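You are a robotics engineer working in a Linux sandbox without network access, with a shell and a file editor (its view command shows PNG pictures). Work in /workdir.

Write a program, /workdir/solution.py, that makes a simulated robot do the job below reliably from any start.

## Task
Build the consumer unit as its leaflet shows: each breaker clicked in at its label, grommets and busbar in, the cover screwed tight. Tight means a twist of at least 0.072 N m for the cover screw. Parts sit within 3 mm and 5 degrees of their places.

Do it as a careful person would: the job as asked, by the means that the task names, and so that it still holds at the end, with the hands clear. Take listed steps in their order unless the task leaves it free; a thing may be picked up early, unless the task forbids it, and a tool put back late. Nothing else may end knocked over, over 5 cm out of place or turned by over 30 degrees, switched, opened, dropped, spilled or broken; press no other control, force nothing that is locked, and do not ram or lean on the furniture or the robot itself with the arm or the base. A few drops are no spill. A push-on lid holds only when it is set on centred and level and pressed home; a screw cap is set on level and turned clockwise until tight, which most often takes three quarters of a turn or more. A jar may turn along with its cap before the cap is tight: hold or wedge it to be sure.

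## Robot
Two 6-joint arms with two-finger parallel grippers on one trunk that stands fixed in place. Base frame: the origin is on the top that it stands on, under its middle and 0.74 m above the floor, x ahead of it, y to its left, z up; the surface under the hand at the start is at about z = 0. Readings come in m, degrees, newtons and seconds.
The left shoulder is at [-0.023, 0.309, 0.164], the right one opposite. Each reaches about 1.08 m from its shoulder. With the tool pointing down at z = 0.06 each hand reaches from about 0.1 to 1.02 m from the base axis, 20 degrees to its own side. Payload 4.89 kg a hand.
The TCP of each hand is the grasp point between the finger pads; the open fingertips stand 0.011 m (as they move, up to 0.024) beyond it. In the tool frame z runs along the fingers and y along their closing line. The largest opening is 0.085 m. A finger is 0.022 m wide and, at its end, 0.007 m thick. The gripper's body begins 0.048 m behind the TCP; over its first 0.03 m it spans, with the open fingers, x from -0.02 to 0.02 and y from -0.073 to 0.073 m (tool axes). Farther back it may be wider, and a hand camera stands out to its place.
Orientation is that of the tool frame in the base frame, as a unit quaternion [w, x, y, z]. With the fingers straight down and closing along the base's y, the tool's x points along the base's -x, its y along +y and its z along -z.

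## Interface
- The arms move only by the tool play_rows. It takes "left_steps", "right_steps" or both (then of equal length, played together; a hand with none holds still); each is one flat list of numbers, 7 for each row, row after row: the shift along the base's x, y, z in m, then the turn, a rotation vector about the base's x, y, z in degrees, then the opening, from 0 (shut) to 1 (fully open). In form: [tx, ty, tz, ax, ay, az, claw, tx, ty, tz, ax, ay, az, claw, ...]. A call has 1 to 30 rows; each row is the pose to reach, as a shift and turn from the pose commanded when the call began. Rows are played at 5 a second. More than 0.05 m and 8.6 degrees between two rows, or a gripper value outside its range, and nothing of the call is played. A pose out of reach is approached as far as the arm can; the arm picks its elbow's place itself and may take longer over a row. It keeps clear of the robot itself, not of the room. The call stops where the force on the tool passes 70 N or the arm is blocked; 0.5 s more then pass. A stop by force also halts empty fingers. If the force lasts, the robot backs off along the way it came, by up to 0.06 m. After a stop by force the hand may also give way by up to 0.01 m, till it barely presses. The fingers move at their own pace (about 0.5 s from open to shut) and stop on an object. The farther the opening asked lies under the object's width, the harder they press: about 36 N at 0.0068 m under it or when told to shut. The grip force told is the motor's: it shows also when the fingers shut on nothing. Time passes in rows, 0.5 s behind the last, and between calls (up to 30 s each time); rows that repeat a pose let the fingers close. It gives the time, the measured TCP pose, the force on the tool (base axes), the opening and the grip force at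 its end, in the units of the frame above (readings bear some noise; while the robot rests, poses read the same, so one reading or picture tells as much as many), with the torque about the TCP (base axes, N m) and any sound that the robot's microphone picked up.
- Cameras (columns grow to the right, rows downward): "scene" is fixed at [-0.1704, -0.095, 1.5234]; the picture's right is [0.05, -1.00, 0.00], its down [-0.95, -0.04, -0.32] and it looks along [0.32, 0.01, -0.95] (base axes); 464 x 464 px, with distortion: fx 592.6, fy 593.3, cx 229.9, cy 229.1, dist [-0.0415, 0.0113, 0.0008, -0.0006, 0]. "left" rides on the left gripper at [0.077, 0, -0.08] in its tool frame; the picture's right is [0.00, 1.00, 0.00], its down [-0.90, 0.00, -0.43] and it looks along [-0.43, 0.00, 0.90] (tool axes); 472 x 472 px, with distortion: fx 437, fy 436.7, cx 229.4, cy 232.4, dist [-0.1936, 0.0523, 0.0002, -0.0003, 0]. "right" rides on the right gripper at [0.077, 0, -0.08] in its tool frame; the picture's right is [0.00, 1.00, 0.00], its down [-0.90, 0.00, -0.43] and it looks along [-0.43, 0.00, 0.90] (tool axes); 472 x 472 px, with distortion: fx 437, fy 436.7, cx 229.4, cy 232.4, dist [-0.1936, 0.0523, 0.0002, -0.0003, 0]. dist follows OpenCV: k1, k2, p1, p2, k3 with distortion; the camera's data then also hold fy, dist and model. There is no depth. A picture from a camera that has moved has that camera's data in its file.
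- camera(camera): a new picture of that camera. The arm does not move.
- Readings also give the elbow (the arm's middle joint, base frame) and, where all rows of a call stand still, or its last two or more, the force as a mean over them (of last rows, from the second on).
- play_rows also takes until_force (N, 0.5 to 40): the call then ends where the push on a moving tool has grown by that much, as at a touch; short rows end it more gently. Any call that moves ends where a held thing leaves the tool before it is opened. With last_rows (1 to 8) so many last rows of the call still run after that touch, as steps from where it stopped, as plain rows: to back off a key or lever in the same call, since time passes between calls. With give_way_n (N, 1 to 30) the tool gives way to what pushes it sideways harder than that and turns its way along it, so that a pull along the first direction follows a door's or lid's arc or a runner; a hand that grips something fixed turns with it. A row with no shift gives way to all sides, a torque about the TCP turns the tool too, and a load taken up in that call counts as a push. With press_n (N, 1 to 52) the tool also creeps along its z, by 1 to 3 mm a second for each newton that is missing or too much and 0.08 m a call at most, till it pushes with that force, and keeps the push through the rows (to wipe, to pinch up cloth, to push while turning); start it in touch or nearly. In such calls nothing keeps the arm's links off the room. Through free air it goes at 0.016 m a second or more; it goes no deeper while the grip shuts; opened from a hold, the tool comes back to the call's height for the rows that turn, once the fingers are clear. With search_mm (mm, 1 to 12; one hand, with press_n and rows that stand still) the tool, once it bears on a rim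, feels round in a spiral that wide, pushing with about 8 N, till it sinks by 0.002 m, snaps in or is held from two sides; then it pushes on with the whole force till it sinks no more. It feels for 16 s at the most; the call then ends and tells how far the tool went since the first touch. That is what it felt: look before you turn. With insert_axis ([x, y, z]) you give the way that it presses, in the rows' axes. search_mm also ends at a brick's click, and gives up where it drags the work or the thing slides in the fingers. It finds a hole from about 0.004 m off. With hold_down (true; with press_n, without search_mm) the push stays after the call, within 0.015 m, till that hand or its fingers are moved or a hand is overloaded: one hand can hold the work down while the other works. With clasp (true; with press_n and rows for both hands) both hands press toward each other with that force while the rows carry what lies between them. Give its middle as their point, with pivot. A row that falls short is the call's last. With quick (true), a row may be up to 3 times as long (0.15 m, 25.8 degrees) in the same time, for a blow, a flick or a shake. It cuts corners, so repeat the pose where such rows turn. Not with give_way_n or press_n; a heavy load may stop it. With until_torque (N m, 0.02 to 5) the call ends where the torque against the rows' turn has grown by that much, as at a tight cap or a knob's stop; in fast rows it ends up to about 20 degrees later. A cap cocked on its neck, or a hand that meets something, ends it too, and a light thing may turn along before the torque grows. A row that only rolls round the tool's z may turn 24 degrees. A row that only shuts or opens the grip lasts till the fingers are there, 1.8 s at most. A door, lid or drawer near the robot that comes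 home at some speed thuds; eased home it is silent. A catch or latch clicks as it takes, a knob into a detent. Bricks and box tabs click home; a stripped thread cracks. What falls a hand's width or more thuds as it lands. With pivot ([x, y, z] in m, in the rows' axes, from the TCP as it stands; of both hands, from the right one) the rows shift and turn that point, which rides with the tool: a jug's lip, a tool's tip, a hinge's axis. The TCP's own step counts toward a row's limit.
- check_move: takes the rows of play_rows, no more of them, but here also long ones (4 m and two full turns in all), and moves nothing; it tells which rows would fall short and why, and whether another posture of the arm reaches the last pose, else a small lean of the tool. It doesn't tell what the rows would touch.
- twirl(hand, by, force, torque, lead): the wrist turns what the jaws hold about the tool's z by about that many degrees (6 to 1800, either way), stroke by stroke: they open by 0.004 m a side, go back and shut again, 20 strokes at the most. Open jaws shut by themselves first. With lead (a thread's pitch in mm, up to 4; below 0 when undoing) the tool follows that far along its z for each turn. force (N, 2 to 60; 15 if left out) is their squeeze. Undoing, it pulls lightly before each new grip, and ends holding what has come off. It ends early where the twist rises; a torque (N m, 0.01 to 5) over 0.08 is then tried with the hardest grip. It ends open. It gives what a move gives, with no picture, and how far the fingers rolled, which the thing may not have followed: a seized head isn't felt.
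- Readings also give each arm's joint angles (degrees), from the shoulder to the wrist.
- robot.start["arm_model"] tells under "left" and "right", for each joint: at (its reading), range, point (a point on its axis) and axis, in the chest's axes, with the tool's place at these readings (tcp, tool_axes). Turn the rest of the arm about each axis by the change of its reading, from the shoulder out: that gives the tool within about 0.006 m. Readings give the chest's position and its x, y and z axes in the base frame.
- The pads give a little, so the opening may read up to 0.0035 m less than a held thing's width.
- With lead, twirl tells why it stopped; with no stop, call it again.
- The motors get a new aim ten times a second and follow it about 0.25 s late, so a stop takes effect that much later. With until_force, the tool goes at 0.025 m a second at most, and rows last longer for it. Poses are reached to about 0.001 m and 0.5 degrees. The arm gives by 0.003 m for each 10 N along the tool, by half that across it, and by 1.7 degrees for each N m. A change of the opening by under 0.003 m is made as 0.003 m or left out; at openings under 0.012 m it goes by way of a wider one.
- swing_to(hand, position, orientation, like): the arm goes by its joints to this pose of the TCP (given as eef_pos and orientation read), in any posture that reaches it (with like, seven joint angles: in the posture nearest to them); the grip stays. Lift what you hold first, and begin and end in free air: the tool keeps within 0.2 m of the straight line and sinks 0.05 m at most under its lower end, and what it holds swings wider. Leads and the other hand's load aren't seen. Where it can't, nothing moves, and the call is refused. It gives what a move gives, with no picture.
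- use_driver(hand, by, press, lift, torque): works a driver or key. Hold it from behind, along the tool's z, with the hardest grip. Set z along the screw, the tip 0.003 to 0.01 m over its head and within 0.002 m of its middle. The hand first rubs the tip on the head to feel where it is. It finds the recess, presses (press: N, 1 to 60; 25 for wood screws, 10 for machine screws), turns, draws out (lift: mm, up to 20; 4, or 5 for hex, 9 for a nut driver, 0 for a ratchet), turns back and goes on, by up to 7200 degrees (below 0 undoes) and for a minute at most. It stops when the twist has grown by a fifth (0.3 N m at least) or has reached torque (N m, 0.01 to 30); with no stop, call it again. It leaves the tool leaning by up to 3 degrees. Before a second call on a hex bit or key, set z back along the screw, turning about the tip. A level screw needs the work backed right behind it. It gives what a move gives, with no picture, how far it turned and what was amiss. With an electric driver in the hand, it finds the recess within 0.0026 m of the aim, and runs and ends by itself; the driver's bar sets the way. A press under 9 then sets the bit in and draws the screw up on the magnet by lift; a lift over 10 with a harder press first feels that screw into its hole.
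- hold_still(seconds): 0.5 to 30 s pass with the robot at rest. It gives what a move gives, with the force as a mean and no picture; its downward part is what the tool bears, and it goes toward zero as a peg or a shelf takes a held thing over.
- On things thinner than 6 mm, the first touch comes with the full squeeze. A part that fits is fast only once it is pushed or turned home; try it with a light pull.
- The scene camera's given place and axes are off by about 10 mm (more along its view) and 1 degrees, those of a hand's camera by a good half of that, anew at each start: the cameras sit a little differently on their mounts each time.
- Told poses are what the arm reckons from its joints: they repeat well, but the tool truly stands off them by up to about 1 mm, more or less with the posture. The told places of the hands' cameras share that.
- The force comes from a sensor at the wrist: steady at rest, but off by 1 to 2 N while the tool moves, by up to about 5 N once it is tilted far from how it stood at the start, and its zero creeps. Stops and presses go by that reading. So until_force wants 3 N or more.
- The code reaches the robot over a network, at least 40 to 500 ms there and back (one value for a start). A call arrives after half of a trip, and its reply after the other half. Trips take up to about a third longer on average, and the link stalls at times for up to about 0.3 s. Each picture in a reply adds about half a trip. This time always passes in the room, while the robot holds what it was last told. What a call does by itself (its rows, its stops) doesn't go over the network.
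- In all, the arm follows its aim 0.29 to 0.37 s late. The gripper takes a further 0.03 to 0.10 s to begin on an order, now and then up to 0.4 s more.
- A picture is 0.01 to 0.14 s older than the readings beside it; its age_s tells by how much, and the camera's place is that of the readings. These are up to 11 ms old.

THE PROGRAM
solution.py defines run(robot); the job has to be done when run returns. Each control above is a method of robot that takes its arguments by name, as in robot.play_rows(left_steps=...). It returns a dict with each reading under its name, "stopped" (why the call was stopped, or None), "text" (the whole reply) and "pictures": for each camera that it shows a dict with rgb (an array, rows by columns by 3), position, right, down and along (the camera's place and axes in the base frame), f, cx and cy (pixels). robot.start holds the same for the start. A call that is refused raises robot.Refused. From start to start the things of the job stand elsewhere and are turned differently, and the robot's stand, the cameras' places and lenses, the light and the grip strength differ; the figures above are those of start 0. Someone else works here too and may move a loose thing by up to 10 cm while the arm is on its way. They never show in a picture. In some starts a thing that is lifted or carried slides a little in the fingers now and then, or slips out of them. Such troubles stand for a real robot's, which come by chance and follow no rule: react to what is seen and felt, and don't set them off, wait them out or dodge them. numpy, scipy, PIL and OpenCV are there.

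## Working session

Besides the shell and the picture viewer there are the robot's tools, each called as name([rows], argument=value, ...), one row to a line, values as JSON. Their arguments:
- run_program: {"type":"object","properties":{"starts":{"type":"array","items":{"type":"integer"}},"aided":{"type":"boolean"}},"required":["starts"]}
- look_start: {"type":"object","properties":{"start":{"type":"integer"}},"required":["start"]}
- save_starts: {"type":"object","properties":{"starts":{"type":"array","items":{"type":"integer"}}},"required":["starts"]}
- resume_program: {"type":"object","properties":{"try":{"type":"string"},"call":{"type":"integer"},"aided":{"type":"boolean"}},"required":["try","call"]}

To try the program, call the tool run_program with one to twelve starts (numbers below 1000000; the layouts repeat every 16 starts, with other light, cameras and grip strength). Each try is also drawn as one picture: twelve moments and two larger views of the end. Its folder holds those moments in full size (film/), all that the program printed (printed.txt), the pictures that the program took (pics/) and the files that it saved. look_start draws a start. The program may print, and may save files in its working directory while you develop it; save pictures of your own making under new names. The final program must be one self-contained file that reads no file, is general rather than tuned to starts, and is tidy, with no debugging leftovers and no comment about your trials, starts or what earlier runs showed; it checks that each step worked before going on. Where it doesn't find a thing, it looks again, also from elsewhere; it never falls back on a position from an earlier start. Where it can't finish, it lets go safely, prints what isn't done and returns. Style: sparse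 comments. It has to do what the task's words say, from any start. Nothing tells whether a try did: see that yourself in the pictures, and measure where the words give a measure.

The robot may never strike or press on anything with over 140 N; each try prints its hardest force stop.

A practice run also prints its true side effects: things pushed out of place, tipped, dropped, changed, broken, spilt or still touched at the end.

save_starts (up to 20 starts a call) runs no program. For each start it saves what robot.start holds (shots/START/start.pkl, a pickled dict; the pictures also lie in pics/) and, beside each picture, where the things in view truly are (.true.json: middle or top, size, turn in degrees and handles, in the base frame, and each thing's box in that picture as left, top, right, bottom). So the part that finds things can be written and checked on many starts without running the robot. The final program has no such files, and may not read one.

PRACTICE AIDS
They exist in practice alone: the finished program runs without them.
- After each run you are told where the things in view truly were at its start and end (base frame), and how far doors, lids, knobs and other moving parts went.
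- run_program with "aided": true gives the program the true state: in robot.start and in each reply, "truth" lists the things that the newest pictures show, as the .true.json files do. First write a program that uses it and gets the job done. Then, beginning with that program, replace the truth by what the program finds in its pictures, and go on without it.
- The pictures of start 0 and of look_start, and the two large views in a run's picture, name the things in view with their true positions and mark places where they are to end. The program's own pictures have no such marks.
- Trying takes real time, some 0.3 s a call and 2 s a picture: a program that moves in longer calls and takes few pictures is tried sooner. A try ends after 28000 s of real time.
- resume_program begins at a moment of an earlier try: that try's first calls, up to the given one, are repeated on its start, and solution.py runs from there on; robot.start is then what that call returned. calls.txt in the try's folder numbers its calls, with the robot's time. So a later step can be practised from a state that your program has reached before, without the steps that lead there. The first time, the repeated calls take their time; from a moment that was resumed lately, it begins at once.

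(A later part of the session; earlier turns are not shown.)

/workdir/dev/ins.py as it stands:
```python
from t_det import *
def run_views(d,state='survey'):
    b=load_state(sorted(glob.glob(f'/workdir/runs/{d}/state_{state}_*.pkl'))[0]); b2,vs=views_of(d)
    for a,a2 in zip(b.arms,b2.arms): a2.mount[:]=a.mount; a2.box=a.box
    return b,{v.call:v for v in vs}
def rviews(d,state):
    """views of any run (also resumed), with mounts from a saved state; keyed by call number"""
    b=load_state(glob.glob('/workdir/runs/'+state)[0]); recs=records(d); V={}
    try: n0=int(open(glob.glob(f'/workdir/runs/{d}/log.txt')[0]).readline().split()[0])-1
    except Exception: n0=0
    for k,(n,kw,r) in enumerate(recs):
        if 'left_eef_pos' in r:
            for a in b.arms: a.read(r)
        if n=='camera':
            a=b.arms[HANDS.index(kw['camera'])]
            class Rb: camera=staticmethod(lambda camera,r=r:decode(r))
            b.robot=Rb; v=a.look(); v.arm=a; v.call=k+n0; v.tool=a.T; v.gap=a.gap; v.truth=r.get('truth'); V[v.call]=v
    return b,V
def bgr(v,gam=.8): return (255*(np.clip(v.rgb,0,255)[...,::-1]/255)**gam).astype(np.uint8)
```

```bash
cd /workdir && ls && wc -l src/*.py && cat dev/mk.sh && cat src/g_arm.py
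```

```text
dev
pics
runs
shots
solution.py
src
start0
v
   162 src/a_geom.py
   165 src/b_shapes.py
   219 src/c_view.py
   185 src/d_room.py
   228 src/e_find.py
    59 src/e_screw.py
   121 src/f_parts.py
   190 src/g_arm.py
   233 src/h_bench.py
   129 src/i_plan.py
   364 src/j_work.py
    46 src/k_run.py
  2101 total
#!/bin/bash
# mk.sh [state path] [last step]
cd /workdir
cat src/*.py dev/rec.py > solution.py
if [ -f "$1" ]; then cat "$@" >> solution.py; else
echo "def run(robot): devrun(robot, '$1' or None, ${2:-99})" >> solution.py; fi
python3 -c "import ast;ast.parse(open('solution.py').read())"


# ---------------------------------------------------------------- moving and looking

class Trouble(Exception):
    """A step didn't work out."""


class Stalled(Trouble):
    """An arm didn't get where it was sent."""


class Astray(Trouble):
    """A part isn't where it was thought to be."""


PARKED = np.array([100.0, -25, 70, 45, 90, 0])
CAMERA_LEAN = 25.5


class Arm:
    def __init__(self, bench, name):
        start = bench.robot.start
        self.bench, self.name = bench, name
        self.chain = Chain(start["arm_model"][name], np.array(start["chest position"]))
        self.read(start)
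        self.opening = min(self.gap, FULL_GAP)
        self.mount, self.load, self.box, self.way_out = np.eye(4), None, None, None
        self.heard, self.stalls = "", []
        self.lens = inv(self.T) @ View(start["pictures"][name], self.mount).told

    def read(self, reply):
        w, x, y, z = reply[self.name + "_orientation"]
        self.T = pose(reply[self.name + "_eef_pos"], Rotation.from_quat([x, y, z, w]).as_matrix())
        self.q = np.delete(np.array(reply[self.name + "_joint angles"], float), 2)
        self.gap, self.force = reply[self.name + "_finger_gap"], np.array(reply[self.name + "_ft_force"])

    @property
    def other(self):
        return next(arm for arm in self.bench.arms if arm is not self)

    @property
    def parked(self):
        return effort(self.q, PARKED) < 0.03

    @property
    def held(self):
        return self.T @ self.load.T

    def call(self, tool, **arguments):
        reply = getattr(self.bench.robot, tool)(**arguments)
        for arm in self.bench.arms:
            arm.read(reply)
        self.heard += str(reply.get("heard", ""))
        if self.load and self.gap < 0.003:
            raise Astray(f"the {self.load.name} slipped from the fingers")
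        return reply

    def rows(self, poses):
        claw = min(1.0, self.opening / FULL_GAP)
        return {self.name + "_steps": [float(v) for T in poses for v in (
            *(T[:3, 3] - self.T[:3, 3]), *np.degrees(rotvec(T[:3, :3] @ self.T[:3, :3].T)), claw)]}

    def play(self, poses, **options):
        """Plays TCP poses as rows, till they end or one call is stopped; gives the last reply."""
        while True:
            n = next((k for k, T in enumerate(poses[:30]) if apart(self.T, T)[1] > 165), 30)
            part, poses = poses[:n], poses[n:]
            reply = self.call("play_rows", **self.rows(part), **options)
            if reply["stopped"] or not poses or apart(self.T, part[-1])[0] > 0.008:
                return reply

    def arrive(self, poses, within):
        """Checks that the last of the poses is reached; else notes the posture ahead as one to shun."""
        misses = np.array([apart(self.T, T) for T in poses]) / [within, 3]
        if misses[-1].max() > 1:
            ahead = self.chain.ik(poses[min(misses.sum(1).argmin() + 1, len(poses) - 1)], margin=0)
            note("STALL", self.q, ahead if ahead is not None else "")
            self.stalls += [] if ahead is None else [ahead]
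            raise Stalled(f"the {self.name} hand fell short")

    def follow(self, poses):
        if stopped := self.play(poses + poses[-1:])["stopped"]:
            raise Trouble(stopped)
        self.arrive(poses, 0.008)

    def straight(self, T, step=0.02):
        self.follow(line(self.T, T, step))

    def touch(self, T, force=5, step=0.005):
        """Goes straight toward T; tells whether something was met on the way."""
        poses = line(self.T, T, step)
        met = bool(self.play(poses + [T], until_force=force)["stopped"])
        if not met:
            self.arrive(poses, 0.004)
        return met

    def settle(self, T):
        """Comes down to T till it is met closely: the joints stick, but alike each time."""
        for _ in range(4):
            self.follow(line(self.T, shift(z=0.006) @ T, 0.01) + [shift(z=z) @ T for z in (0.008, 0.004, 0)])
            if np.linalg.norm((self.T - T)[:2, 3]) < 0.00025:
                break

    def press(self, force, **options):
        """Pushes down with this force, and eases off again."""
        before = self.force[2]
        self.play([self.T] * 8, press_n=force, insert_axis=[0, 0, -1], **options)
        self.play([shift(z=0.00034 * max(0, self.force[2] - before)) @ self.T] * 2)

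    def grip(self, opening):
        self.opening = opening
        return self.play([self.T] * 3)

    def space(self, gap=None, load=None, without=(), floor=0.0, other=None):
        things = [t for t in self.bench.obstacles() if t not in without]
        balls = None if load is None else moved(load.T, part_balls(load.shape))
        other = arm_things(self.other.chain, PARKED if other is None else other)
        return Space(self.chain, things, other, self.stalls, self.gap if gap is None else gap, balls, floor)

    def way_to(self, q):
        """The postures, a row apart, of a free way above all that may stand on the table."""
        gap = self.gap if self.load else max(self.gap, self.opening)
        space = self.space(gap, self.load, floor=self.bench.floor, other=self.other.q)
        way = route(space, self.q, q, WAY_MARGINS) or route(space, self.q, q, WAY_MARGINS / 3)
        if way is None:
            raise Trouble(f"there is no free way for the {self.name} arm")
        postures, ticks = [], np.linspace(0, 1, 41)
        for a, b in zip(way, way[1:]):
            fine = [self.chain.fk(a + (b - a) * t) for t in ticks]
            steps = np.array([apart(A, B) for A, B in zip(fine, fine[1:])]) / [0.04, 7.5]
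            along = np.r_[0, np.cumsum(steps.max(1) + 1e-9)]
            postures += [a + (b - a) * t for t in np.interp(np.linspace(0, along[-1], math.ceil(along[-1]) + 1), along, ticks)]
        return np.array(postures[1:])

    def travel(self, q):
        """Goes to a posture; where the arm won't go on, it backs off and goes round."""
        if q is None:
            raise Trouble(f"the place is out of the {self.name} arm's reach")
        if q is not PARKED and not self.other.parked:
            self.other.travel(PARKED)
        self.way_out = None
        for _ in range(5):
            way = self.way_to(q)
            with contextlib.suppress(Stalled):
                return self.follow([self.chain.fk(posture) for posture in way])
            left = effort(self.q, q)
            self.play(line(self.T, self.chain.fk(way[max(effort(way, self.q).argmin() - 2, 0)])))
            if left < 0.05:
                break
        raise Stalled(f"the {self.name} arm doesn't get through")

    def screens(self, q, other):
        return arm_things(self.chain, q)[:5] + arm_things(self.other.chain, other) + MAST

    def look(self):
        picture = self.bench.robot.camera(camera=self.name)["pictures"][self.name]
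        fingers = Thing("fingers", finger_shape(self.gap), self.T)
        return View(picture, self.mount, [fingers] + self.screens(self.q, self.other.q))

    def outlook(self, target, distance, angles, others=()):
        """The handiest posture for a view of target, of these (heading, lean, cost); None if there is none."""
        options, space = [], self.space(floor=self.bench.floor)
        for yaw, lean, cost in angles:
            R = rz(yaw) @ ry(CAMERA_LEAN - lean) @ DOWN
            T = pose(target - distance * R @ self.lens[:3, 2] - R @ self.lens[:3, 3], R)
            T[2, 3] = max(T[2, 3], self.bench.floor + 0.026)
            q = self.chain.ik(T, margin=8)
            if q is not None:
                options.append((cost + effort(q, self.q), q, carry(T, self.lens[:3, 3])))
        for _, q, eye in sorted(options, key=lambda o: o[0]):
            if (space.gaps(q) >= WAY_MARGINS).all() and in_sight(eye, target[None], [*self.screens(q, PARKED), *others])[0]:
                return q
        return None

    def look_at(self, target, distance, angles, others=()):
        for _ in range(3):
            q = self.outlook(np.asarray(target, float), distance, angles, others)
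            if q is None:
                break
            self.opening = FULL_GAP
            with contextlib.suppress(Stalled):
                self.travel(q)
                return self.look()
        return None


def angles(leans, yaws=range(-180, 180, 15)):
    """Camera headings and leans; each later lean is less welcome."""
    return [(yaw, lean, 0.4 * k) for k, lean in enumerate(leans) for yaw in yaws]
```

```bash
cd /workdir && cat src/j_work.py
```

```text
# ---------------------------------------------------------------- taking and placing

FIRM, SLIPPED = spread((0.6, 1.5, 0.3), (0.4, 1.5, 0.6)), spread((4, 1.5, 4), (0.5, 8, 0.6))
FIXED = spread((2, 2, 0.8), (0.25, 0.25, 0.4))
TRIES = 14
SCREW_LENGTH, STANDING, PAD_GIVE, TIGHT_NM = 0.014, 0.005, 0.0014, 0.1


class Fitting:
    """How a part goes in: the points that it passes and the height at which it is caught, from its place; the push."""

    def __init__(self, way, caught, force, clicks=False):
        self.way, self.caught, self.force, self.clicks = np.array(way) * MM, caught * MM, force, clicks


class Work:
    def __init__(self, bench):
        self.bench = bench

    def locate(self, part, arm, close):
        """Fits the part to a new picture; tells whether it was about where it was thought to be."""
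        views, others = [arm.look()], self.bench.besides(part)
        if part.shape is SCREW:
            T, score = lying_screw(part.middle, views, others, 5, heading(part.T[:3, 2]))
            note("   free", lying_screw(part.middle, views, others, 5)[1])
            seen, T = score > max(0.58, lying_screw(part.middle, views, others, 5)[1] - 0.14), T if close else part.T
            hidden = views[0].sees(carry(part.T, SCREW.points), others).mean() < 0.5
        else:
            T, score, count = fit_part(part, part.T, views, others, 4, sigma=NEARBY, reaches=WIDE, slack=0)
            seen, hidden = score > (0.41 if close else 0.48), count < 20
        note("locate", part.name, score, (T - part.T)[:3, 3] / MM, apart(T, part.T)[1], "hidden" if hidden else "")
        if hidden:
            return True
        if not seen:
            raise Astray(f"the {part.name} has moved")
        (far, angle), part.T = apart(T, part.T), T
        return far < 0.01 and angle < 15

    def take(self, part, move):
        arm, grip, screw = move.arm, move.grip, part.shape is SCREW
        arm.opening = grip.opening
        arm.travel(arm.chain.ik(approach(part.T @ grip.T)))
        arm.way_out = arm.T
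        for close, back in enumerate((0.016, 0.002) if screw else (0, 0)):
            if not self.locate(part, arm, close):
                return False
            tool = part.T @ grip.T
            if back == 0 and (np.array(apart(arm.T, tool)) < [0.002, 2]).all():
                break
            if apart(arm.T, tool)[0] > 0.07:
                arm.straight(tool @ shift(z=-0.06))
            if arm.touch(tool @ shift(z=-back), 6):
                raise Astray(f"something is in the way of the {part.name}")
        if screw:
            arm.settle(shift(z=0.003) @ tool)
            arm.touch(shift(z=-0.004) @ tool, 3, 0.001)
        note("down", (arm.T - tool)[:3, 3] / MM, apart(arm.T, tool)[1])
        held = inv(shift(z=screw * ((tool - arm.T)[2, 3] - PAD_GIVE)) @ arm.T) @ part.T
        arm.grip(0)
        note("gap", arm.gap, grip.width)
        if arm.gap < 0.003 or (abs(arm.gap - grip.width) > 0.003 and (move.final or not screw)):
            arm.grip(grip.opening)
            raise Astray(f"the fingers missed the {part.name}")
        arm.load, arm.way_out = Thing(part.name, part.shape, held), hoist(part.shape, part.T, arm.T)
        self.bench.things.remove(part)
        arm.straight(arm.way_out)
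        return True

    def check_hold(self, arm, view):
        """Corrects the load's place in the hand."""
        def fitted(T, sigma):
            return fit(arm.load.shape, T, [view], sigma, arm.T[:3, :3], WIDE[1:], pivot=arm.T[:3, 3], slack=0)[:2]

        T, score = fitted(arm.held, FIRM)
        slips = [(0, 0, 0)] + [(x, z, a) for x in (-5, 0, 5) for z in (0, 5) for a in (-10, 0, 10) if score < 0.55]
        slid = max((fitted(arm.T @ pose((x * MM, 0, z * MM), ry(a)) @ arm.load.T, SLIPPED) for x, z, a in slips), key=lambda f: f[1])
        note("   firm", score, "slid", slid[1], (inv(arm.T) @ slid[0] - arm.load.T)[:3, 3] / MM)
        if slid[1] > score + 0.05:
            T, score = slid
        held = inv(arm.T) @ T
        note("in hand", score, (held - arm.load.T)[:3, 3] / MM, np.degrees(rotvec(held[:3, :3] @ arm.load.T[:3, :3].T)))
        if score < 0.4:
            raise Trouble(f"can't see how the {arm.load.name} is held")
        arm.load.T = held

    def box_from(self, arm, view):
        """The box's pose as this arm has it in its present posture; once the cover is on, that shows it."""
        shown = next((t for t in self.bench.named("cover") if t.done), self.bench.box)
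        place = inv(self.bench.box.T) @ shown.T
        others = self.bench.besides(shown) + ([Thing("load", arm.load.shape, arm.held)] if arm.load else [])
        T, score, count = fit(shown.shape, arm.box @ place, [view], FIXED, reaches=WIDE, others=others, slack=0)
        note("box", score, count, (inv(arm.box @ place) @ T)[:3, 3] / MM)
        return T @ inv(place) if score > 0.5 and count > 30 else arm.box

    def let_go(self, part, move):
        arm = move.arm
        part.T, arm.load = arm.held, None
        self.bench.things.append(part)
        arm.grip(move.grip.opening)
        arm.way_out = approach(arm.T)
        arm.straight(arm.way_out)

    def carry_to(self, part, move, T):
        arm = move.arm
        arm.travel(arm.chain.ik(hoist(part.shape, T, T @ move.grip.T)))
        arm.way_out = arm.T

    def set_down(self, part, move):
        arm = move.arm
        self.carry_to(part, move, move.target)
        if part.shape is not SCREW:
            with contextlib.suppress(Trouble):
                self.check_hold(arm, arm.look())
        tool = move.target @ inv(arm.load.T)
        if arm.touch(shift(z=0.012) @ tool):
            self.bench.unseen.append(Thing("unseen", tube(30, arm.held[2, 3] / MM), pose(move.target[:3, 3] * [1, 1, 0])))
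            raise Trouble("the place on the table isn't free")
        arm.touch(shift(z=-0.008) @ tool, 3, 0.001)
        note("set", (arm.T - tool)[:3, 3] / MM)
        self.let_go(part, move)
        part.T = move.target
        if part.shape is SCREW:
            self.bench.search(part)

    def aim(self, part, move):
        """Looks at the load and the box; gives the load's place in the box, as this arm has it."""
        arm, grip = move.arm, move.grip
        view = arm.look()
        self.check_hold(arm, view)
        far, angle = apart(arm.load.T, inv(grip.T))
        as_held = Grip(inv(arm.load.T), grip.width, grip.opening, 0, True)
        if (far > 0.004 or angle > 5) and Planner(self.bench, part).cost(arm, as_held, self.bench.box.T @ move.target, SQUEEZE) == np.inf:
            raise Trouble(f"the {part.name} has slid in the fingers")
        return self.box_from(arm, view)

    def seat(self, part, move, fitting):
        arm = move.arm
        self.carry_to(part, move, arm.box @ shift(fitting.way[0, 0]) @ move.target)
        for attempt in range(4):
            box = self.aim(part, move)
            tool, arm.heard = box @ move.target @ inv(arm.load.T), ""

            def at(point):
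                return pose(box[:3, :3] @ point) @ tool

            def height():
                return (arm.T - tool)[2, 3]

            if not any(arm.touch(at(point)) for point in fitting.way):
                arm.touch(at(-0.004 * Z), 5, 0.002)
            note("touch", (arm.T - tool)[:3, 3] / MM, arm.force)
            if fitting.caught < height() < fitting.way[-1, 2]:
                arm.press(9, search_mm=2 + attempt)
                note("search", (arm.T - tool)[:3, 3] / MM, arm.force)
                if 0.003 < height() < fitting.caught:
                    arm.touch(shift(z=-0.004 - height()) @ arm.T, 8, 0.002)
                    note("on", (arm.T - tool)[:3, 3] / MM, arm.force)
            if height() < fitting.caught:
                arm.press(fitting.force + 2 * attempt)
                note("press", (arm.T - tool)[:3, 3] / MM, arm.force, arm.heard)
                if height() < 0.0025 and (not fitting.clicks or "snap" in arm.heard or self.is_fast(arm)):
                    self.let_go(part, move)
                    return self.confirm(part, move)
            arm.straight(arm.way_out, 0.01)
        raise Trouble(f"the {part.name} won't go in")

    def is_fast(self, arm):
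        """Tries the load with a light pull."""
        start = arm.T
        fast = arm.touch(shift(z=0.003) @ start, 3, 0.0005)
        note("fast", fast, (arm.T - start)[:3, 3] / MM)
        return fast

    def confirm(self, part, move):
        """Sees that the part has stayed in its place."""
        arm, bench = move.arm, self.bench
        part.T = bench.box.T @ move.target
        for attempt in range(3):
            view = arm.look_at(part.middle, 0.2 + 0.05 * attempt, angles((20, 35))) if attempt else arm.look()
            if view is None:
                continue
            goal, others = self.box_from(arm, view) @ move.target, bench.besides(part)
            T, score, count = fit(part.shape, goal, [view], spread((2, 2, 2), (2, 2, 2)), others=others, slack=0)
            far, angle = apart(T, goal)
            note("seated", score, count, (inv(goal) @ T)[:3, 3] / MM, angle)
            if score > 0.52 and count > 20 and far < 0.003 and angle < 4:
                part.done = True
                return
        raise Astray(f"the {part.name} isn't in its place")

    def stand_in_hole(self, screw, move):
        """Feels for the hole with the screw's tip, each time where it is likeliest."""
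        arm, offsets = move.arm, lattice(4, 0.2)

        def probe(offset):
            arm.settle(pose(offset + 0.004 * Z) @ on_lid)
            arm.touch(pose(offset - 0.011 * Z) @ on_lid, 3, 0.001)
            note("probe", offset[:2] / MM, (arm.T - on_lid)[:3, 3] / MM)
            return (arm.T - on_lid)[:3, 3]

        def back_off():
            arm.straight(shift(z=(on_lid - arm.T)[2, 3] + 0.008) @ arm.T, 0.004)

        self.carry_to(screw, move, arm.box @ move.target)
        for _ in range(2):
            for _ in range(2):
                on_lid = shift(z=SCREW_LENGTH - STANDING) @ self.box_from(arm, arm.look()) @ move.target @ inv(arm.load.T)
                arm.touch(shift(z=0.01) @ on_lid @ shift(y=0.005))
            if not arm.touch(shift(z=-0.007) @ on_lid @ shift(y=0.005), 3, 0.001):
                raise Trouble("the screw's tip doesn't meet the cover")
            note("level", (arm.T - on_lid)[2, 3] / MM, "toward", arm.T[:2, 2])
            on_lid[2, 3] = arm.T[2, 3]
            belief = np.exp(-0.5 * (offsets ** 2).sum(1) / 0.0011 ** 2)
            for _ in range(10):
                back_off()
                reached = probe(offsets[ndimage.gaussian_filter(belief.reshape(41, 41), 2.5).argmax()])
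                if reached[2] < -0.0045:
                    self.let_go(screw, move)
                    screw.T, screw.done = self.bench.box.T @ move.target, True
                    return
                miss = np.linalg.norm((offsets - reached)[:, :2], axis=1)
                in_thread, in_lid = (1 / (1 + np.exp((miss - radius) / 0.00015)) for radius in (0.0006, 0.0014))
                belief *= 0.04 + (in_lid - in_thread if reached[2] < -0.0012 else 1 - in_lid)
            back_off()
        raise Trouble("the screw doesn't find its hole")

    def plan(self, part, places, failed):
        """The next move: of this part, or else of a neighbour that is in its way."""
        bench = self.bench
        for margins in (USUAL, SQUEEZE):
            if move := Planner(bench, part).next_move(places, margins, failed):
                return part, move
        loose = [t for t in bench.besides(part) if isinstance(t, Part) and t.kind.grips and not t.done and t.name != "driver"]
        for neighbour in sorted(loose, key=lambda t: np.linalg.norm(t.middle - part.middle))[:4]:
            planner = Planner(bench, neighbour)
            if Planner(bench, part, [neighbour]).next_move(places, USUAL):
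                bench.unseen.append(Thing("unseen", tube(110, 1), pose(part.middle * [1, 1, 0])))
                move = planner.to_table(planner.rests()[0], planner.starts(USUAL))
                bench.unseen.pop()
                if move:
                    return neighbour, move
        raise Trouble(f"no hand can get at the {part.name}")

    def recover(self, part, move, trouble):
        """Gets the hand clear and empty, and finds out where the part is."""
        arm = move.arm
        for _ in range(3):
            try:
                if arm.load and arm.gap < 0.003:
                    part.T, arm.load = arm.held, None
                if arm.way_out is not None:
                    arm.play(line(arm.T, arm.way_out, 0.01))
                if arm.load:
                    self.put_away(part, move)
                break
            except Trouble as again:
                note("again", again)
                trouble = again
        if isinstance(trouble, Astray):
            self.bench.search(part)

    def put_away(self, part, move):
        if part.name == "driver":
            return self.return_driver(part, move)
        planner = Planner(self.bench, part)
        for rest in planner.rests():
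            if down := planner.to_table(rest, [(0, move.arm, move.grip)]):
                return self.set_down(part, down)
        raise Trouble(f"there is no place for the {part.name}")

    def persist(self, part, places, finish):
        """Brings the part to one of the places, by way of the table if need be, and has finish do the rest."""
        failed, last = [], f"the {part.name} can't be gripped as needed"
        for arm in self.bench.arms:
            arm.stalls.clear()
        for _ in range(TRIES):
            thing, move = self.plan(part, places, failed)
            note("plan", thing.name, move.arm.name, move.final, move.cost, downward(move.grip, thing.T))
            failed.append((move.arm, move.grip))
            try:
                if not self.take(thing, move):
                    failed.pop()
                    move.arm.straight(move.arm.way_out)
                    continue
                failed.clear()
                if move.final:
                    return finish(part, move)
                self.set_down(thing, move)
            except Trouble as trouble:
                note("TROUBLE", trouble)
                last, middle = str(trouble), thing.middle
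                self.bench.shunned += [] if move.final else [carry(move.target, thing.shape.centre)]
                self.recover(thing, move, trouble)
                if np.linalg.norm(thing.middle - middle) > 0.005:
                    failed.clear()
        raise Trouble(last)

    def install(self, part, places, fitting=None):
        """Puts the part in whichever of the places is free and handiest."""
        taken = [inv(self.bench.box.T) @ t.T for t in self.bench.named(part.name) if t.done]
        free = [place for place in places if all(apart(place, T)[0] > MM for T in taken)]
        self.persist(part, free, functools.partial(self.seat, fitting=fitting) if fitting else self.stand_in_hole)

    def drive(self, driver, move, screw):
        arm, head = move.arm, inv(self.bench.box.T) @ screw.T
        place = pose(head[:3, 3] + 0.01 * Z)
        ends = Planner(self.bench, driver).endings([place], [(arm, move.grip)])
        if not ends:
            raise Trouble("the driver can't be brought to the screw")
        end = min(ends, key=lambda m: m.cost + apart(arm.held, arm.box @ m.target)[1] / 200)
        self.carry_to(driver, end, arm.box @ end.target)
        for dx, dy in ((0, 0), (0, 0), (2, 0), (-2, 0), (0, 2), (0, -2)):
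            tool = shift(dx * MM, dy * MM) @ self.aim(driver, end) @ end.target @ inv(arm.load.T)
            arm.touch(tool)
            arm.heard = ""
            reply = arm.call("use_driver", hand=arm.name, by=5400, press=10, lift=4, torque=TIGHT_NM)
            sunk = (tool - arm.T)[2, 3]
            note("drive", reply["stopped"], arm.heard, (arm.T - tool)[:3, 3] / MM)
            arm.straight(shift(z=0.012) @ arm.T, 0.005)
            arm.straight(arm.way_out)
            if "twist" in str(reply["stopped"]) and sunk > 0.0115:
                return
        raise Trouble("a screw won't go tight")

    def return_driver(self, driver, move):
        arm = move.arm
        self.carry_to(driver, move, driver.T)
        for attempt in range(3):
            self.check_hold(arm, arm.look())
            tool = driver.T @ inv(arm.load.T)
            arm.touch(shift(z=-0.004) @ tool)
            note("home", (arm.T - tool)[:3, 3] / MM)
            if (arm.T - tool)[2, 3] > 0.05:
                arm.press(6, search_mm=3 + attempt)
                arm.touch(shift(z=(tool - arm.T)[2, 3] - 0.004) @ arm.T)
                note("home", (arm.T - tool)[:3, 3] / MM)
            if (arm.T - tool)[2, 3] < 0.006:
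                return self.let_go(driver, move)
            arm.straight(arm.way_out)
        raise Trouble("the driver won't go into its block")

    def tighten(self):
        loose = self.bench.named("screw")

        def finish(driver, move):
            while loose:
                self.drive(driver, move, loose[0])
                loose.pop(0)
            self.return_driver(driver, move)

        self.persist(self.bench.named("driver")[0], [shift(z=LID_Z + 0.015)], finish)

    def clear_hands(self):
        for arm in self.bench.arms:
            with contextlib.suppress(Trouble):
                if arm.load:
                    arm.touch(shift(z=-arm.held[2, 3] - 0.005) @ arm.T)
                    arm.load = None
                    arm.grip(min(arm.gap + 0.016, FULL_GAP))
                    arm.straight(approach(arm.T))
                if not arm.parked:
                    arm.travel(PARKED)
```

```bash
cd /workdir && ls runs | tail -12; ls runs/028_start13 | head -30; sed -n 150,170p runs/028_start13/calls.txt | cut -c1-400; cat dev/n.sh; cat dev/t_r2.py; cat dev/pv.py
```

```text
024_start10
025_start0
026_start10
027_start0
028_start11
028_start13
028_start14
028_start15
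028_start2
028_start3
028_start5
028_start6
calls.txt
film
film.png
log.txt
notes.txt
pics
printed.txt
rec.pkl
solution.py
state_00_49.pkl
state_01_66.pkl
state_02_82.pkl
state_03_98.pkl
state_04_146.pkl
state_05_180.pkl
state_06_199.pkl
state_07_217.pkl
state_08_235.pkl
state_09_252.pkl
state_10_269.pkl
state_11_290.pkl
state_12_308.pkl
state_13_325.pkl
state_14_404.pkl
state_15_435.pkl
state_16_459.pkl
150 354.3 s camera
151 356.1 s play_rows
152 359.7 s play_rows
153 359.8 s camera
154 361.5 s play_rows
155 363.7 s play_rows
156 369.3 s play_rows
157 369.4 s camera
158 374.5 s play_rows
159 378.0 s play_rows
160 379.6 s play_rows
161 381.1 s play_rows
162 382.7 s play_rows
163 389.0 s play_rows
164 392.9 s play_rows
165 393.0 s camera
166 394.5 s play_rows
167 397.9 s play_rows
168 398.0 s camera
169 399.8 s play_rows
170 402.0 s play_rows
#!/bin/bash
# n.sh run from to
awk -v a=$2 -v b=$3 '$1>=a && $1<=b' /workdir/runs/$1/notes.txt | grep -v -E "firm| box |gone. [a-z ]*.0.$| gap " | cut -c1-${4:-110}
from ins import *
np.set_printoptions(suppress=True,precision=3,linewidth=170)
d=sys.argv[1]; recs=records(d); b=Bench(type('R',(),{'start':decode(recs[0][2])}))
for c in map(int,sys.argv[2:]):
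    n,kw,r=recs[c]; h=next((k[:-6] for k in kw if k.endswith('_steps')),None)
    if h:
        a=b.arms[HANDS.index(h)]; a.read(recs[max(k for k in range(c) if 'left_eef_pos' in recs[k][2])][2]); T0=a.T
        rows=np.array(kw[h+'_steps']).reshape(-1,7); print(c,h,'from',a.q)
        for row in rows[::max(1,len(rows)//8)]:
            T=pose(T0[:3,3]+row[:3],from_rotvec(np.radians(row[3:6]))@T0[:3,:3]); print('    ',T[:3,3],a.chain.ik(T,margin=-20))
        a.read(r); print('   to',a.q,a.T[:3,3],'other',a.other.q, r['text'].split('chest axes')[1].split('\n')[1:])
print(a.chain.limits.T)
# pv.py run:call,call ... : raw pictures
from ins import *
ims=[]
for a in sys.argv[1:]:
    d,cs=a.split(':'); recs=records(d)
    try: n0=int(open(f'/workdir/runs/{d}/log.txt').readline().split()[0])-1
    except Exception: n0=0
    for c in map(int,cs.split(',')):
        n,kw,r=recs[c-n0]; p=list(decode(r)['pictures'].values())[0]; im=cv2.resize((255*(np.asarray(p['rgb'])[...,::-1]/255)**.8).astype(np.uint8),(400,400),interpolation=cv2.INTER_AREA)
        cv2.putText(im,f'{d[4:]} {c}',(5,20),0,.6,(0,255,255),2); ims.append(im)
while len(ims)>4 and len(ims)%4: ims.append(0*ims[0])
cv2.imwrite('/workdir/v/a.png',np.vstack([np.hstack(ims[i:i+4]) for i in range(0,len(ims),4)]))
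```

```bash
cd /workdir && cat src/d_room.py src/i_plan.py
```

```text
# ---------------------------------------------------------------- clearances

class Solids:
    """Posed blocks and cylinders, to measure distances to."""

    def __init__(self, things):
        rows = [(t.T[:3, :3], carry(t.T, t.shape.mid[k]), t.shape.half[k], t.shape.round[k])
                for t in things for k in np.flatnonzero(t.shape.solid)]
        R, mid, self.half, self.round = (np.array(c) for c in zip(*rows))
        self.axes = np.concatenate(R, 1)
        self.offset = np.einsum("mij,mi->mj", R, mid).ravel()

    def gaps(self, balls):
        d = np.abs(balls[:, :3] @ self.axes - self.offset).reshape(len(balls), -1, 3)
        d[:, self.round, 0] = np.hypot(d[:, self.round, 0], d[:, self.round, 1])
        d[:, self.round, 1] = 0
        d -= self.half
        out = np.maximum(d, 0)
        return (np.sqrt((out * out).sum(-1)) + np.minimum(d.max(-1), 0)).min(1) - balls[:, 3]


def moved(T, balls):
    return np.c_[carry(T, balls[:, :3]), balls[:, 3]]


@functools.lru_cache(64)
def hand_balls(gap):
    """Balls that fill the gripper in the tool frame; the bulky ones have some room to spare."""
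    tip, g = tip_reach(gap) / MM, gap / 2 / MM
    balls = [(0, 0, -105, 42), (0, 0, -140, 45), (83, 0, -92, 23), (58, 0, -103, 12),
             (-43, 0, -81, 21), (-43, 0, -99, 21), (0, 0, -67, 22)]
    for s in (-1, 1):
        balls += [(x, s * (g + 3.6), tip - z, 3.6) for x in (-7.4, 0, 7.4) for z in (3.6, 11, 18, 26, 34)]
        balls += [(x, s * (g + y), tip, 0) for x in (-11, 11) for y in (0, 7.2)]
        balls += [(0, s * (g + 7), tip - z, 7.5) for z in (13, 22, 31)]
        balls += [(x, s * (g + y), tip - z, 10) for x in (-10, 10) for y, z in ((8, 49), (20, 48))]
        balls += [(0, s * 24, -72, 23), (0, s * 56, -68, 18), (0, s * (36 + 0.6 * g), tip - 66, 17)]
    return np.array(balls) * MM


@functools.lru_cache(64)
def part_balls(shape):
    """Small balls along the edges of a carried part."""
    P = shape.outline(shape.centre + X)[0]
    _, first = np.unique(np.round(P / 0.008), axis=0, return_index=True)
    P = np.r_[P[first], shape.corners] if not shape.round[shape.solid].any() else P[::2]
    return np.c_[P, np.zeros(len(P))]


def overlaps(thing, others):
    balls = moved(thing.T, np.r_[part_balls(thing.shape), [[*thing.shape.centre, 0]]])
    return bool(others) and Solids(others).gaps(balls).min() < -0.003


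def finger_shape(gap):
    tip, g = tip_reach(gap) / MM, gap / 2 / MM
    pieces = []
    for s in (-1, 1):
        pieces += [box("black", 11.8, (s * (g - 0.7), s * (g + 8.5)), (tip - 39, tip + 0.8)),
                   box("black", 9, (s * g, s * (g + 15)), (tip - 39, tip - 3)),
                   box("black", 20, (s * (g - 2), s * (g + 32)), (-70, tip - 34))]
    return Shape(pieces, 1000)


def tube(r, length):
    return Shape([rod("grey", 0, 0, r, (0, length))], 1000)


FLANGE = tube(76, 30)
FOOT = Shape([rod("grey", 0, 0, 76, (0, 95), solid=False), rod("grey", 0, 0, 77, (37, 95)), rod("grey", 0, 0, 62, (37, 232))], 1000)
HOUSING, UPPER_TUBE, ELBOW, FORE_TUBE = tube(63, 150), tube(52, 425), tube(60, 270), tube(44, 392)
WRIST_TUBE, KNUCKLE = tube(42, 250), tube(42, 160)
GRIPPER = Shape([rod("grey", 0, 0, 42, (-300, -78)), box("grey", 21, 74, (-90, 25)),
                 box("grey", (-57, 102), 20, (-112, -70))], 1000)
MAST = [Thing("mast", Shape([rod("grey", 0, 0, 48, (0, 80)), box("grey", (-100, 68), 28, (80, 104))], 1000), pose()),
        Thing("mast", Shape([rod("grey", 0, 0, 18, (0, 700)), rod("grey", 0, 0, 110, (700, 1100))], 1000), pose((0, 0, 0.1), ry(-14)))]
SELF_MARGIN = 0.016


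def arm_things(chain, q):
    """The links, from the base to the hand."""
    T, side, shoulder, elbow, wrist, out = chain.frames(q)
    across = aiming(side, Z)
    links = [(FOOT, pose(chain.base)), (HOUSING, pose(shoulder + 0.062 * side, across)),
             (UPPER_TUBE, pose(shoulder + 0.138 * side, aiming(elbow - shoulder, side))),
             (FORE_TUBE, pose(elbow + 0.007 * side, aiming(wrist - elbow, side))),
             (ELBOW, pose(elbow - 0.058 * side, across)), (WRIST_TUBE, pose(wrist - 0.06 * side, across)),
             (KNUCKLE, pose(wrist + SIDE * side - 0.055 * out, aiming(out, side))), (GRIPPER, T)]
    return [Thing("arm", shape, place) for shape, place in links]


def arm_balls(chain, q):
    """The tool pose, and balls along the upper arm, the forearm and the wrist."""
    T, side, shoulder, elbow, wrist, out = chain.frames(q)
    knuckle, top = wrist + SIDE * side, T[:3, 3] - HAND * T[:3, 2]

    def row(a, b, n, r):
        return np.c_[a + np.linspace(0, 1, n)[:, None] * (b - a), np.full(n, r)]

    heel = shoulder - 0.03 * unit(elbow - shoulder)
    upper = [row(shoulder + 0.1 * side, shoulder + 0.175 * side, 3, 0.066), row(heel + 0.138 * side, elbow + 0.138 * side, 9, 0.062),
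             row(elbow - 0.02 * side, elbow + 0.17 * side, 4, 0.07)]
    fore = row(elbow, wrist, 9, 0.052)
    joints = [row(wrist - 0.025 * side, knuckle, 5, 0.05), row(knuckle - 0.025 * out, top, 4, 0.05),
              row(top - 0.025 * T[:3, 2], top + 0.07 * T[:3, 2], 4, 0.05)]
    return T, np.concatenate(upper), fore, np.concatenate(joints)


class Space:
    """Tells how clear of the room and of the robot a posture of one arm is."""

    def __init__(self, chain, things, other_arm, stalls, gap, load=None, floor=0.0):
        self.chain, self.stalls, self.floor = chain, stalls, floor
        self.room, self.robot = Solids(things), Solids(other_arm + MAST)
        self.hand = hand_balls(gap) if load is None else np.r_[hand_balls(gap), load]
        self.knuckles = (np.abs(self.hand[:, 1]) > gap / 2 + 0.012) & (self.hand[:, 3] > 0.009)

    def of_hand(self, T):
        return self.room.gaps(moved(T, self.hand)).min()

    def gaps(self, q):
        """To the room, to the robot itself, and down to the floor level."""
        T, upper, fore, wrist = arm_balls(self.chain, q)
        hand, own = moved(T, self.hand), arm_things(self.chain, q)
        balls = np.r_[hand, wrist, fore, upper]
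        bulk = np.where(balls[:, 3] > 0.015, 0.007, 0)
        bulk[:len(hand)] -= 0.011 * self.knuckles
        n, m = len(hand) + len(wrist), len(balls) - len(upper)
        robot = min((self.robot.gaps(balls) + bulk).min(), (Solids(own[:3]).gaps(balls[:n]) + bulk[:n]).min(),
                    Solids(own[3:4]).gaps(hand).min() + 0.007)
        robot = min([robot - SELF_MARGIN] + [effort(q, stall) - 0.04 for stall in self.stalls])
        room = self.room.gaps(balls)
        room[m:] *= 6  # the upper arm's way is known closely, and it can't be lifted
        return np.array([room.min(), robot, (balls[:m, 2] - balls[:m, 3]).min() - self.floor])


LEVERS = np.radians([0.6, 0.6, 0.5, 0.3, 0.27, 0.12])
WAY_MARGINS = np.array([0.018, 0.008, 0.0])


def effort(a, b):
    """Roughly how far the hand goes between two postures."""
    return np.linalg.norm((a - b) * LEVERS, axis=-1)


def route(space, start, goal, margins, rounds=500):
    """Postures that lead from start to goal; near its ends the way may be as tight as they are."""
    ends = [(q, np.minimum(space.gaps(q) - 0.001, margins)) for q in (start, goal)]

    def fits(q):
        need = np.min([margins] + [gaps for end, gaps in ends if effort(q, end) < 0.15], 0)
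        return (space.gaps(q) >= need).all()

    def free(a, b):
        n = math.ceil(effort(a, b) / 0.02)
        return all(fits(a + (b - a) * k / n) for k in sorted(range(1, n + 1), key=lambda k: -(k & -k)))

    def shorten(way):
        if len(way) < 3:
            return way
        far = next(k for k in range(len(way) - 1, 0, -1) if k == 1 or free(way[0], way[k]))
        return way[:1] + shorten(way[far:])

    if free(start, goal):
        return [start, goal]
    for rise in (0.04, 0.1, 0.2):
        way = [start, *(space.chain.ik(shift(z=rise) @ space.chain.fk(q)) for q in (start, goal)), goal]
        if all(q is not None for q in way) and all(free(a, b) for a, b in zip(way, way[1:])):
            return shorten(way)
    rng, trees = np.random.default_rng(1), [[[start]], [[goal]]]
    for k in range(rounds):
        aim = start + rng.random(6) * (goal - start) + rng.normal(size=6) * (15 + k / 8) * [1, 0.6, 0.8, 0.8, 0.6, 1.5]
        aim = np.clip(aim, space.chain.limits[:, 0] + 5, space.chain.limits[:, 1] - 5)
        aim[4] = np.clip(aim[4], 8, 165)
        for side, longest in ((k % 2, 0.25), (1 - k % 2, np.inf)):
            branch = min(trees[side], key=lambda way: effort(way[-1], aim))
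            aim = branch[-1] + (aim - branch[-1]) * min(1, longest / max(effort(branch[-1], aim), 1e-9))
            if not free(branch[-1], aim):
                break
            trees[side].append(branch + [aim])
        else:
            return shorten(trees[0][-1] + trees[1][-1][-2::-1])
    return None


# ---------------------------------------------------------------- choosing a hand and a grip

CARRY_Z = 0.112


def approach(tool):
    """The pose from which the hand comes in along its fingers."""
    return tool @ shift(z=-max(0.08, (0.13 - tool[2, 3]) / max(-tool[2, 2], 0.5)))


def hoist(shape, T, tool):
    """The tool pose that takes a part at T clear of all that stands on the table."""
    if shape is SCREW and T[2, 3] < 0.02:
        return approach(tool)
    return shift(z=max(0.025, CARRY_Z - carry(T, shape.corners)[:, 2].min())) @ tool


class Move:
    """Taking a part with this arm and grip to a target: a pose on the table, or at last one in the box's frame."""

    def __init__(self, cost, arm, grip, target, final):
        self.cost, self.arm, self.grip, self.target, self.final = cost, arm, grip, target, final


ROOMY, USUAL, TIGHT, SQUEEZE = (0.008, 0.008), (0.002, 0.001), (0.0005, 0.001), (0.0003, -0.008)
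STEEP, RUBBING = 0.45, 20


def downward(grip, T):
    return -(T @ grip.T)[2, 2]


class Planner:
    def __init__(self, bench, part, without=()):
        self.bench, self.part, self.without, self.spaces = bench, part, [part, *without], {}
        self.holds = list(itertools.product(bench.arms, part.kind.grips))

    def space(self, arm, gap):
        if (arm, gap) not in self.spaces:
            self.spaces[arm, gap] = arm.space(gap, without=self.without)
        return self.spaces[arm, gap]

    def cost(self, arm, grip, T, margins=USUAL):
        """How awkward it is to take or leave the part at T like this; infinite where it can't be done."""
        tool = T @ grip.T
        if tool[2, 2] > -0.05 or moved(tool, hand_balls(grip.width - 0.002))[:, 2].min() < 0.0003:
            return np.inf
        top = hoist(self.part.shape, T, tool)
        way = [arm.chain.ik(P, margin=5) for P in (tool, blend(tool, top, 0.025 / apart(tool, top)[0]), top, approach(tool))]
        if any(q is None or q[2] < 18 or not 14 < q[4] < 166 for q in way) or np.ptp(way, axis=0).max() > 70:
            return np.inf
        room = np.inf
        for q in way:
            gaps = self.space(arm, grip.opening).gaps(q)
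            if (gaps < [*margins, 0]).any():
                return np.inf
            room = min(room, gaps[0], gaps[1] + 0.003)
        stretch = max(0, 40 - way[0][2]) / 40 + 0.3 * np.linalg.norm(tool[:3, 3] - arm.chain.base)
        rubs = self.space(arm, grip.width).of_hand(tool) < 0.0003
        return max(0, 1 - room / 0.01) + grip.cost + stretch + RUBBING * rubs

    def options(self, T, holds, margins):
        costs = [(self.cost(arm, grip, T, margins), arm, grip) for arm, grip in holds]
        return sorted((c for c in costs if c[0] < np.inf), key=lambda c: c[0])

    def endings(self, places, holds=None):
        """The ways to put the part in one of these places."""
        holds = holds or [hold for hold in self.holds if hold[1].final]
        goals = [place @ turn(rz(360 * k / self.part.ways)) for place in places for k in range(self.part.ways)]
        moves = [Move(cost, arm, grip, goal, True) for goal in goals
                 for cost, arm, grip in self.options(self.bench.box.T @ goal, holds, TIGHT)]
        return [move for move in moves if move.cost < RUBBING] or moves

    def rests(self):
        """The part's ways to lie, beginning with the present one."""
        rests = self.part.kind.rests
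        rests = rests + [rest @ HALF_TURN for rest in rests if abs(rest[2, 2]) < 0.1]
        present = max(rests, key=lambda rest: rest[2, :3] @ self.part.T[2, :3])
        return [present] + [rest for rest in rests if rest is not present]

    def spots(self, rest):
        """Free places on the table, the handiest first."""
        bench, shape = self.bench, self.part.shape
        (_, low), (_, high) = bench.area
        points = np.array(list(itertools.product(np.arange(0.12, 0.56, 0.02), np.arange(low + 0.12, high - 0.12, 0.02), [0.004])))
        specks = [Thing("speck", SCREW, pose(p)) for p in bench.specks + bench.shunned]
        solids = Solids([t for t in bench.obstacles() + bench.stands + specks if t is not self.part])
        free = solids.gaps(np.c_[points, np.zeros(len(points))])
        way = np.linalg.norm(points - self.part.middle, axis=1) + np.linalg.norm(points - bench.box.middle, axis=1)
        rest, tried = pose(-carry(rest, shape.centre) * [1, 1, 0]) @ rest, []
        for k in np.argsort(0.15 * way - np.minimum(free, 0.09)):
            if free[k] > 0.02 and all(np.linalg.norm(points[k] - p) > 0.035 for p in tried):
                tried.append(points[k])
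                places = [pose(points[k] * [1, 1, 0], rz(yaw)) @ rest for yaw in range(0, 360, 30)]
                yield [T for T in places if solids.gaps(moved(T, part_balls(shape))).min() > 0.012]

    def to_table(self, rest, starts, onward=None):
        """A move to a free place, from which one of the onward holds can take the part again."""
        starts = [start for start in starts if downward(start[2], rest) > STEEP][:10]
        holds = [hold for hold in onward or () if downward(hold[1], rest) > STEEP]
        for places in itertools.islice(self.spots(rest), 30 if starts and (holds or onward is None) else 0):
            moves = [Move(first + cost - downward(grip, T), arm, grip, T, False) for T in places
                     if onward is None or any(self.cost(*hold, T, ROOMY) < np.inf for hold in holds)
                     for first, arm, grip in starts for cost in [self.cost(arm, grip, T, (0.005, 0.004))] if cost < np.inf]
            if moves:
                return min(moves, key=lambda m: m.cost)
        return None

    def starts(self, margins, failed=()):
        options = self.options(self.part.T, self.holds, margins)
        return [option for option in options if option[1:] not in failed] or options

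    def next_move(self, places, margins, failed=()):
        """Straight to one of the places if one grip will do, else to the table, nearer to such a grip."""
        starts, endings = self.starts(margins, failed), self.endings(places)
        direct = [Move(cost + end.cost, arm, grip, end.target, True)
                  for cost, arm, grip in starts for end in endings if end.arm is arm and end.grip is grip]
        if direct or self.part.name == "driver":
            return min(direct, key=lambda m: m.cost, default=None)
        onward, rests = list(dict.fromkeys((end.arm, end.grip) for end in endings)), self.rests()
        for _ in range(3):
            for rest in rests:
                if move := self.to_table(rest, starts, onward):
                    return move
            useful = [rest for rest in rests if any(downward(grip, rest) > STEEP for _, grip in onward)]
            onward = [hold for hold in self.holds if any(downward(hold[1], rest) > STEEP for rest in useful)]
        return None
```

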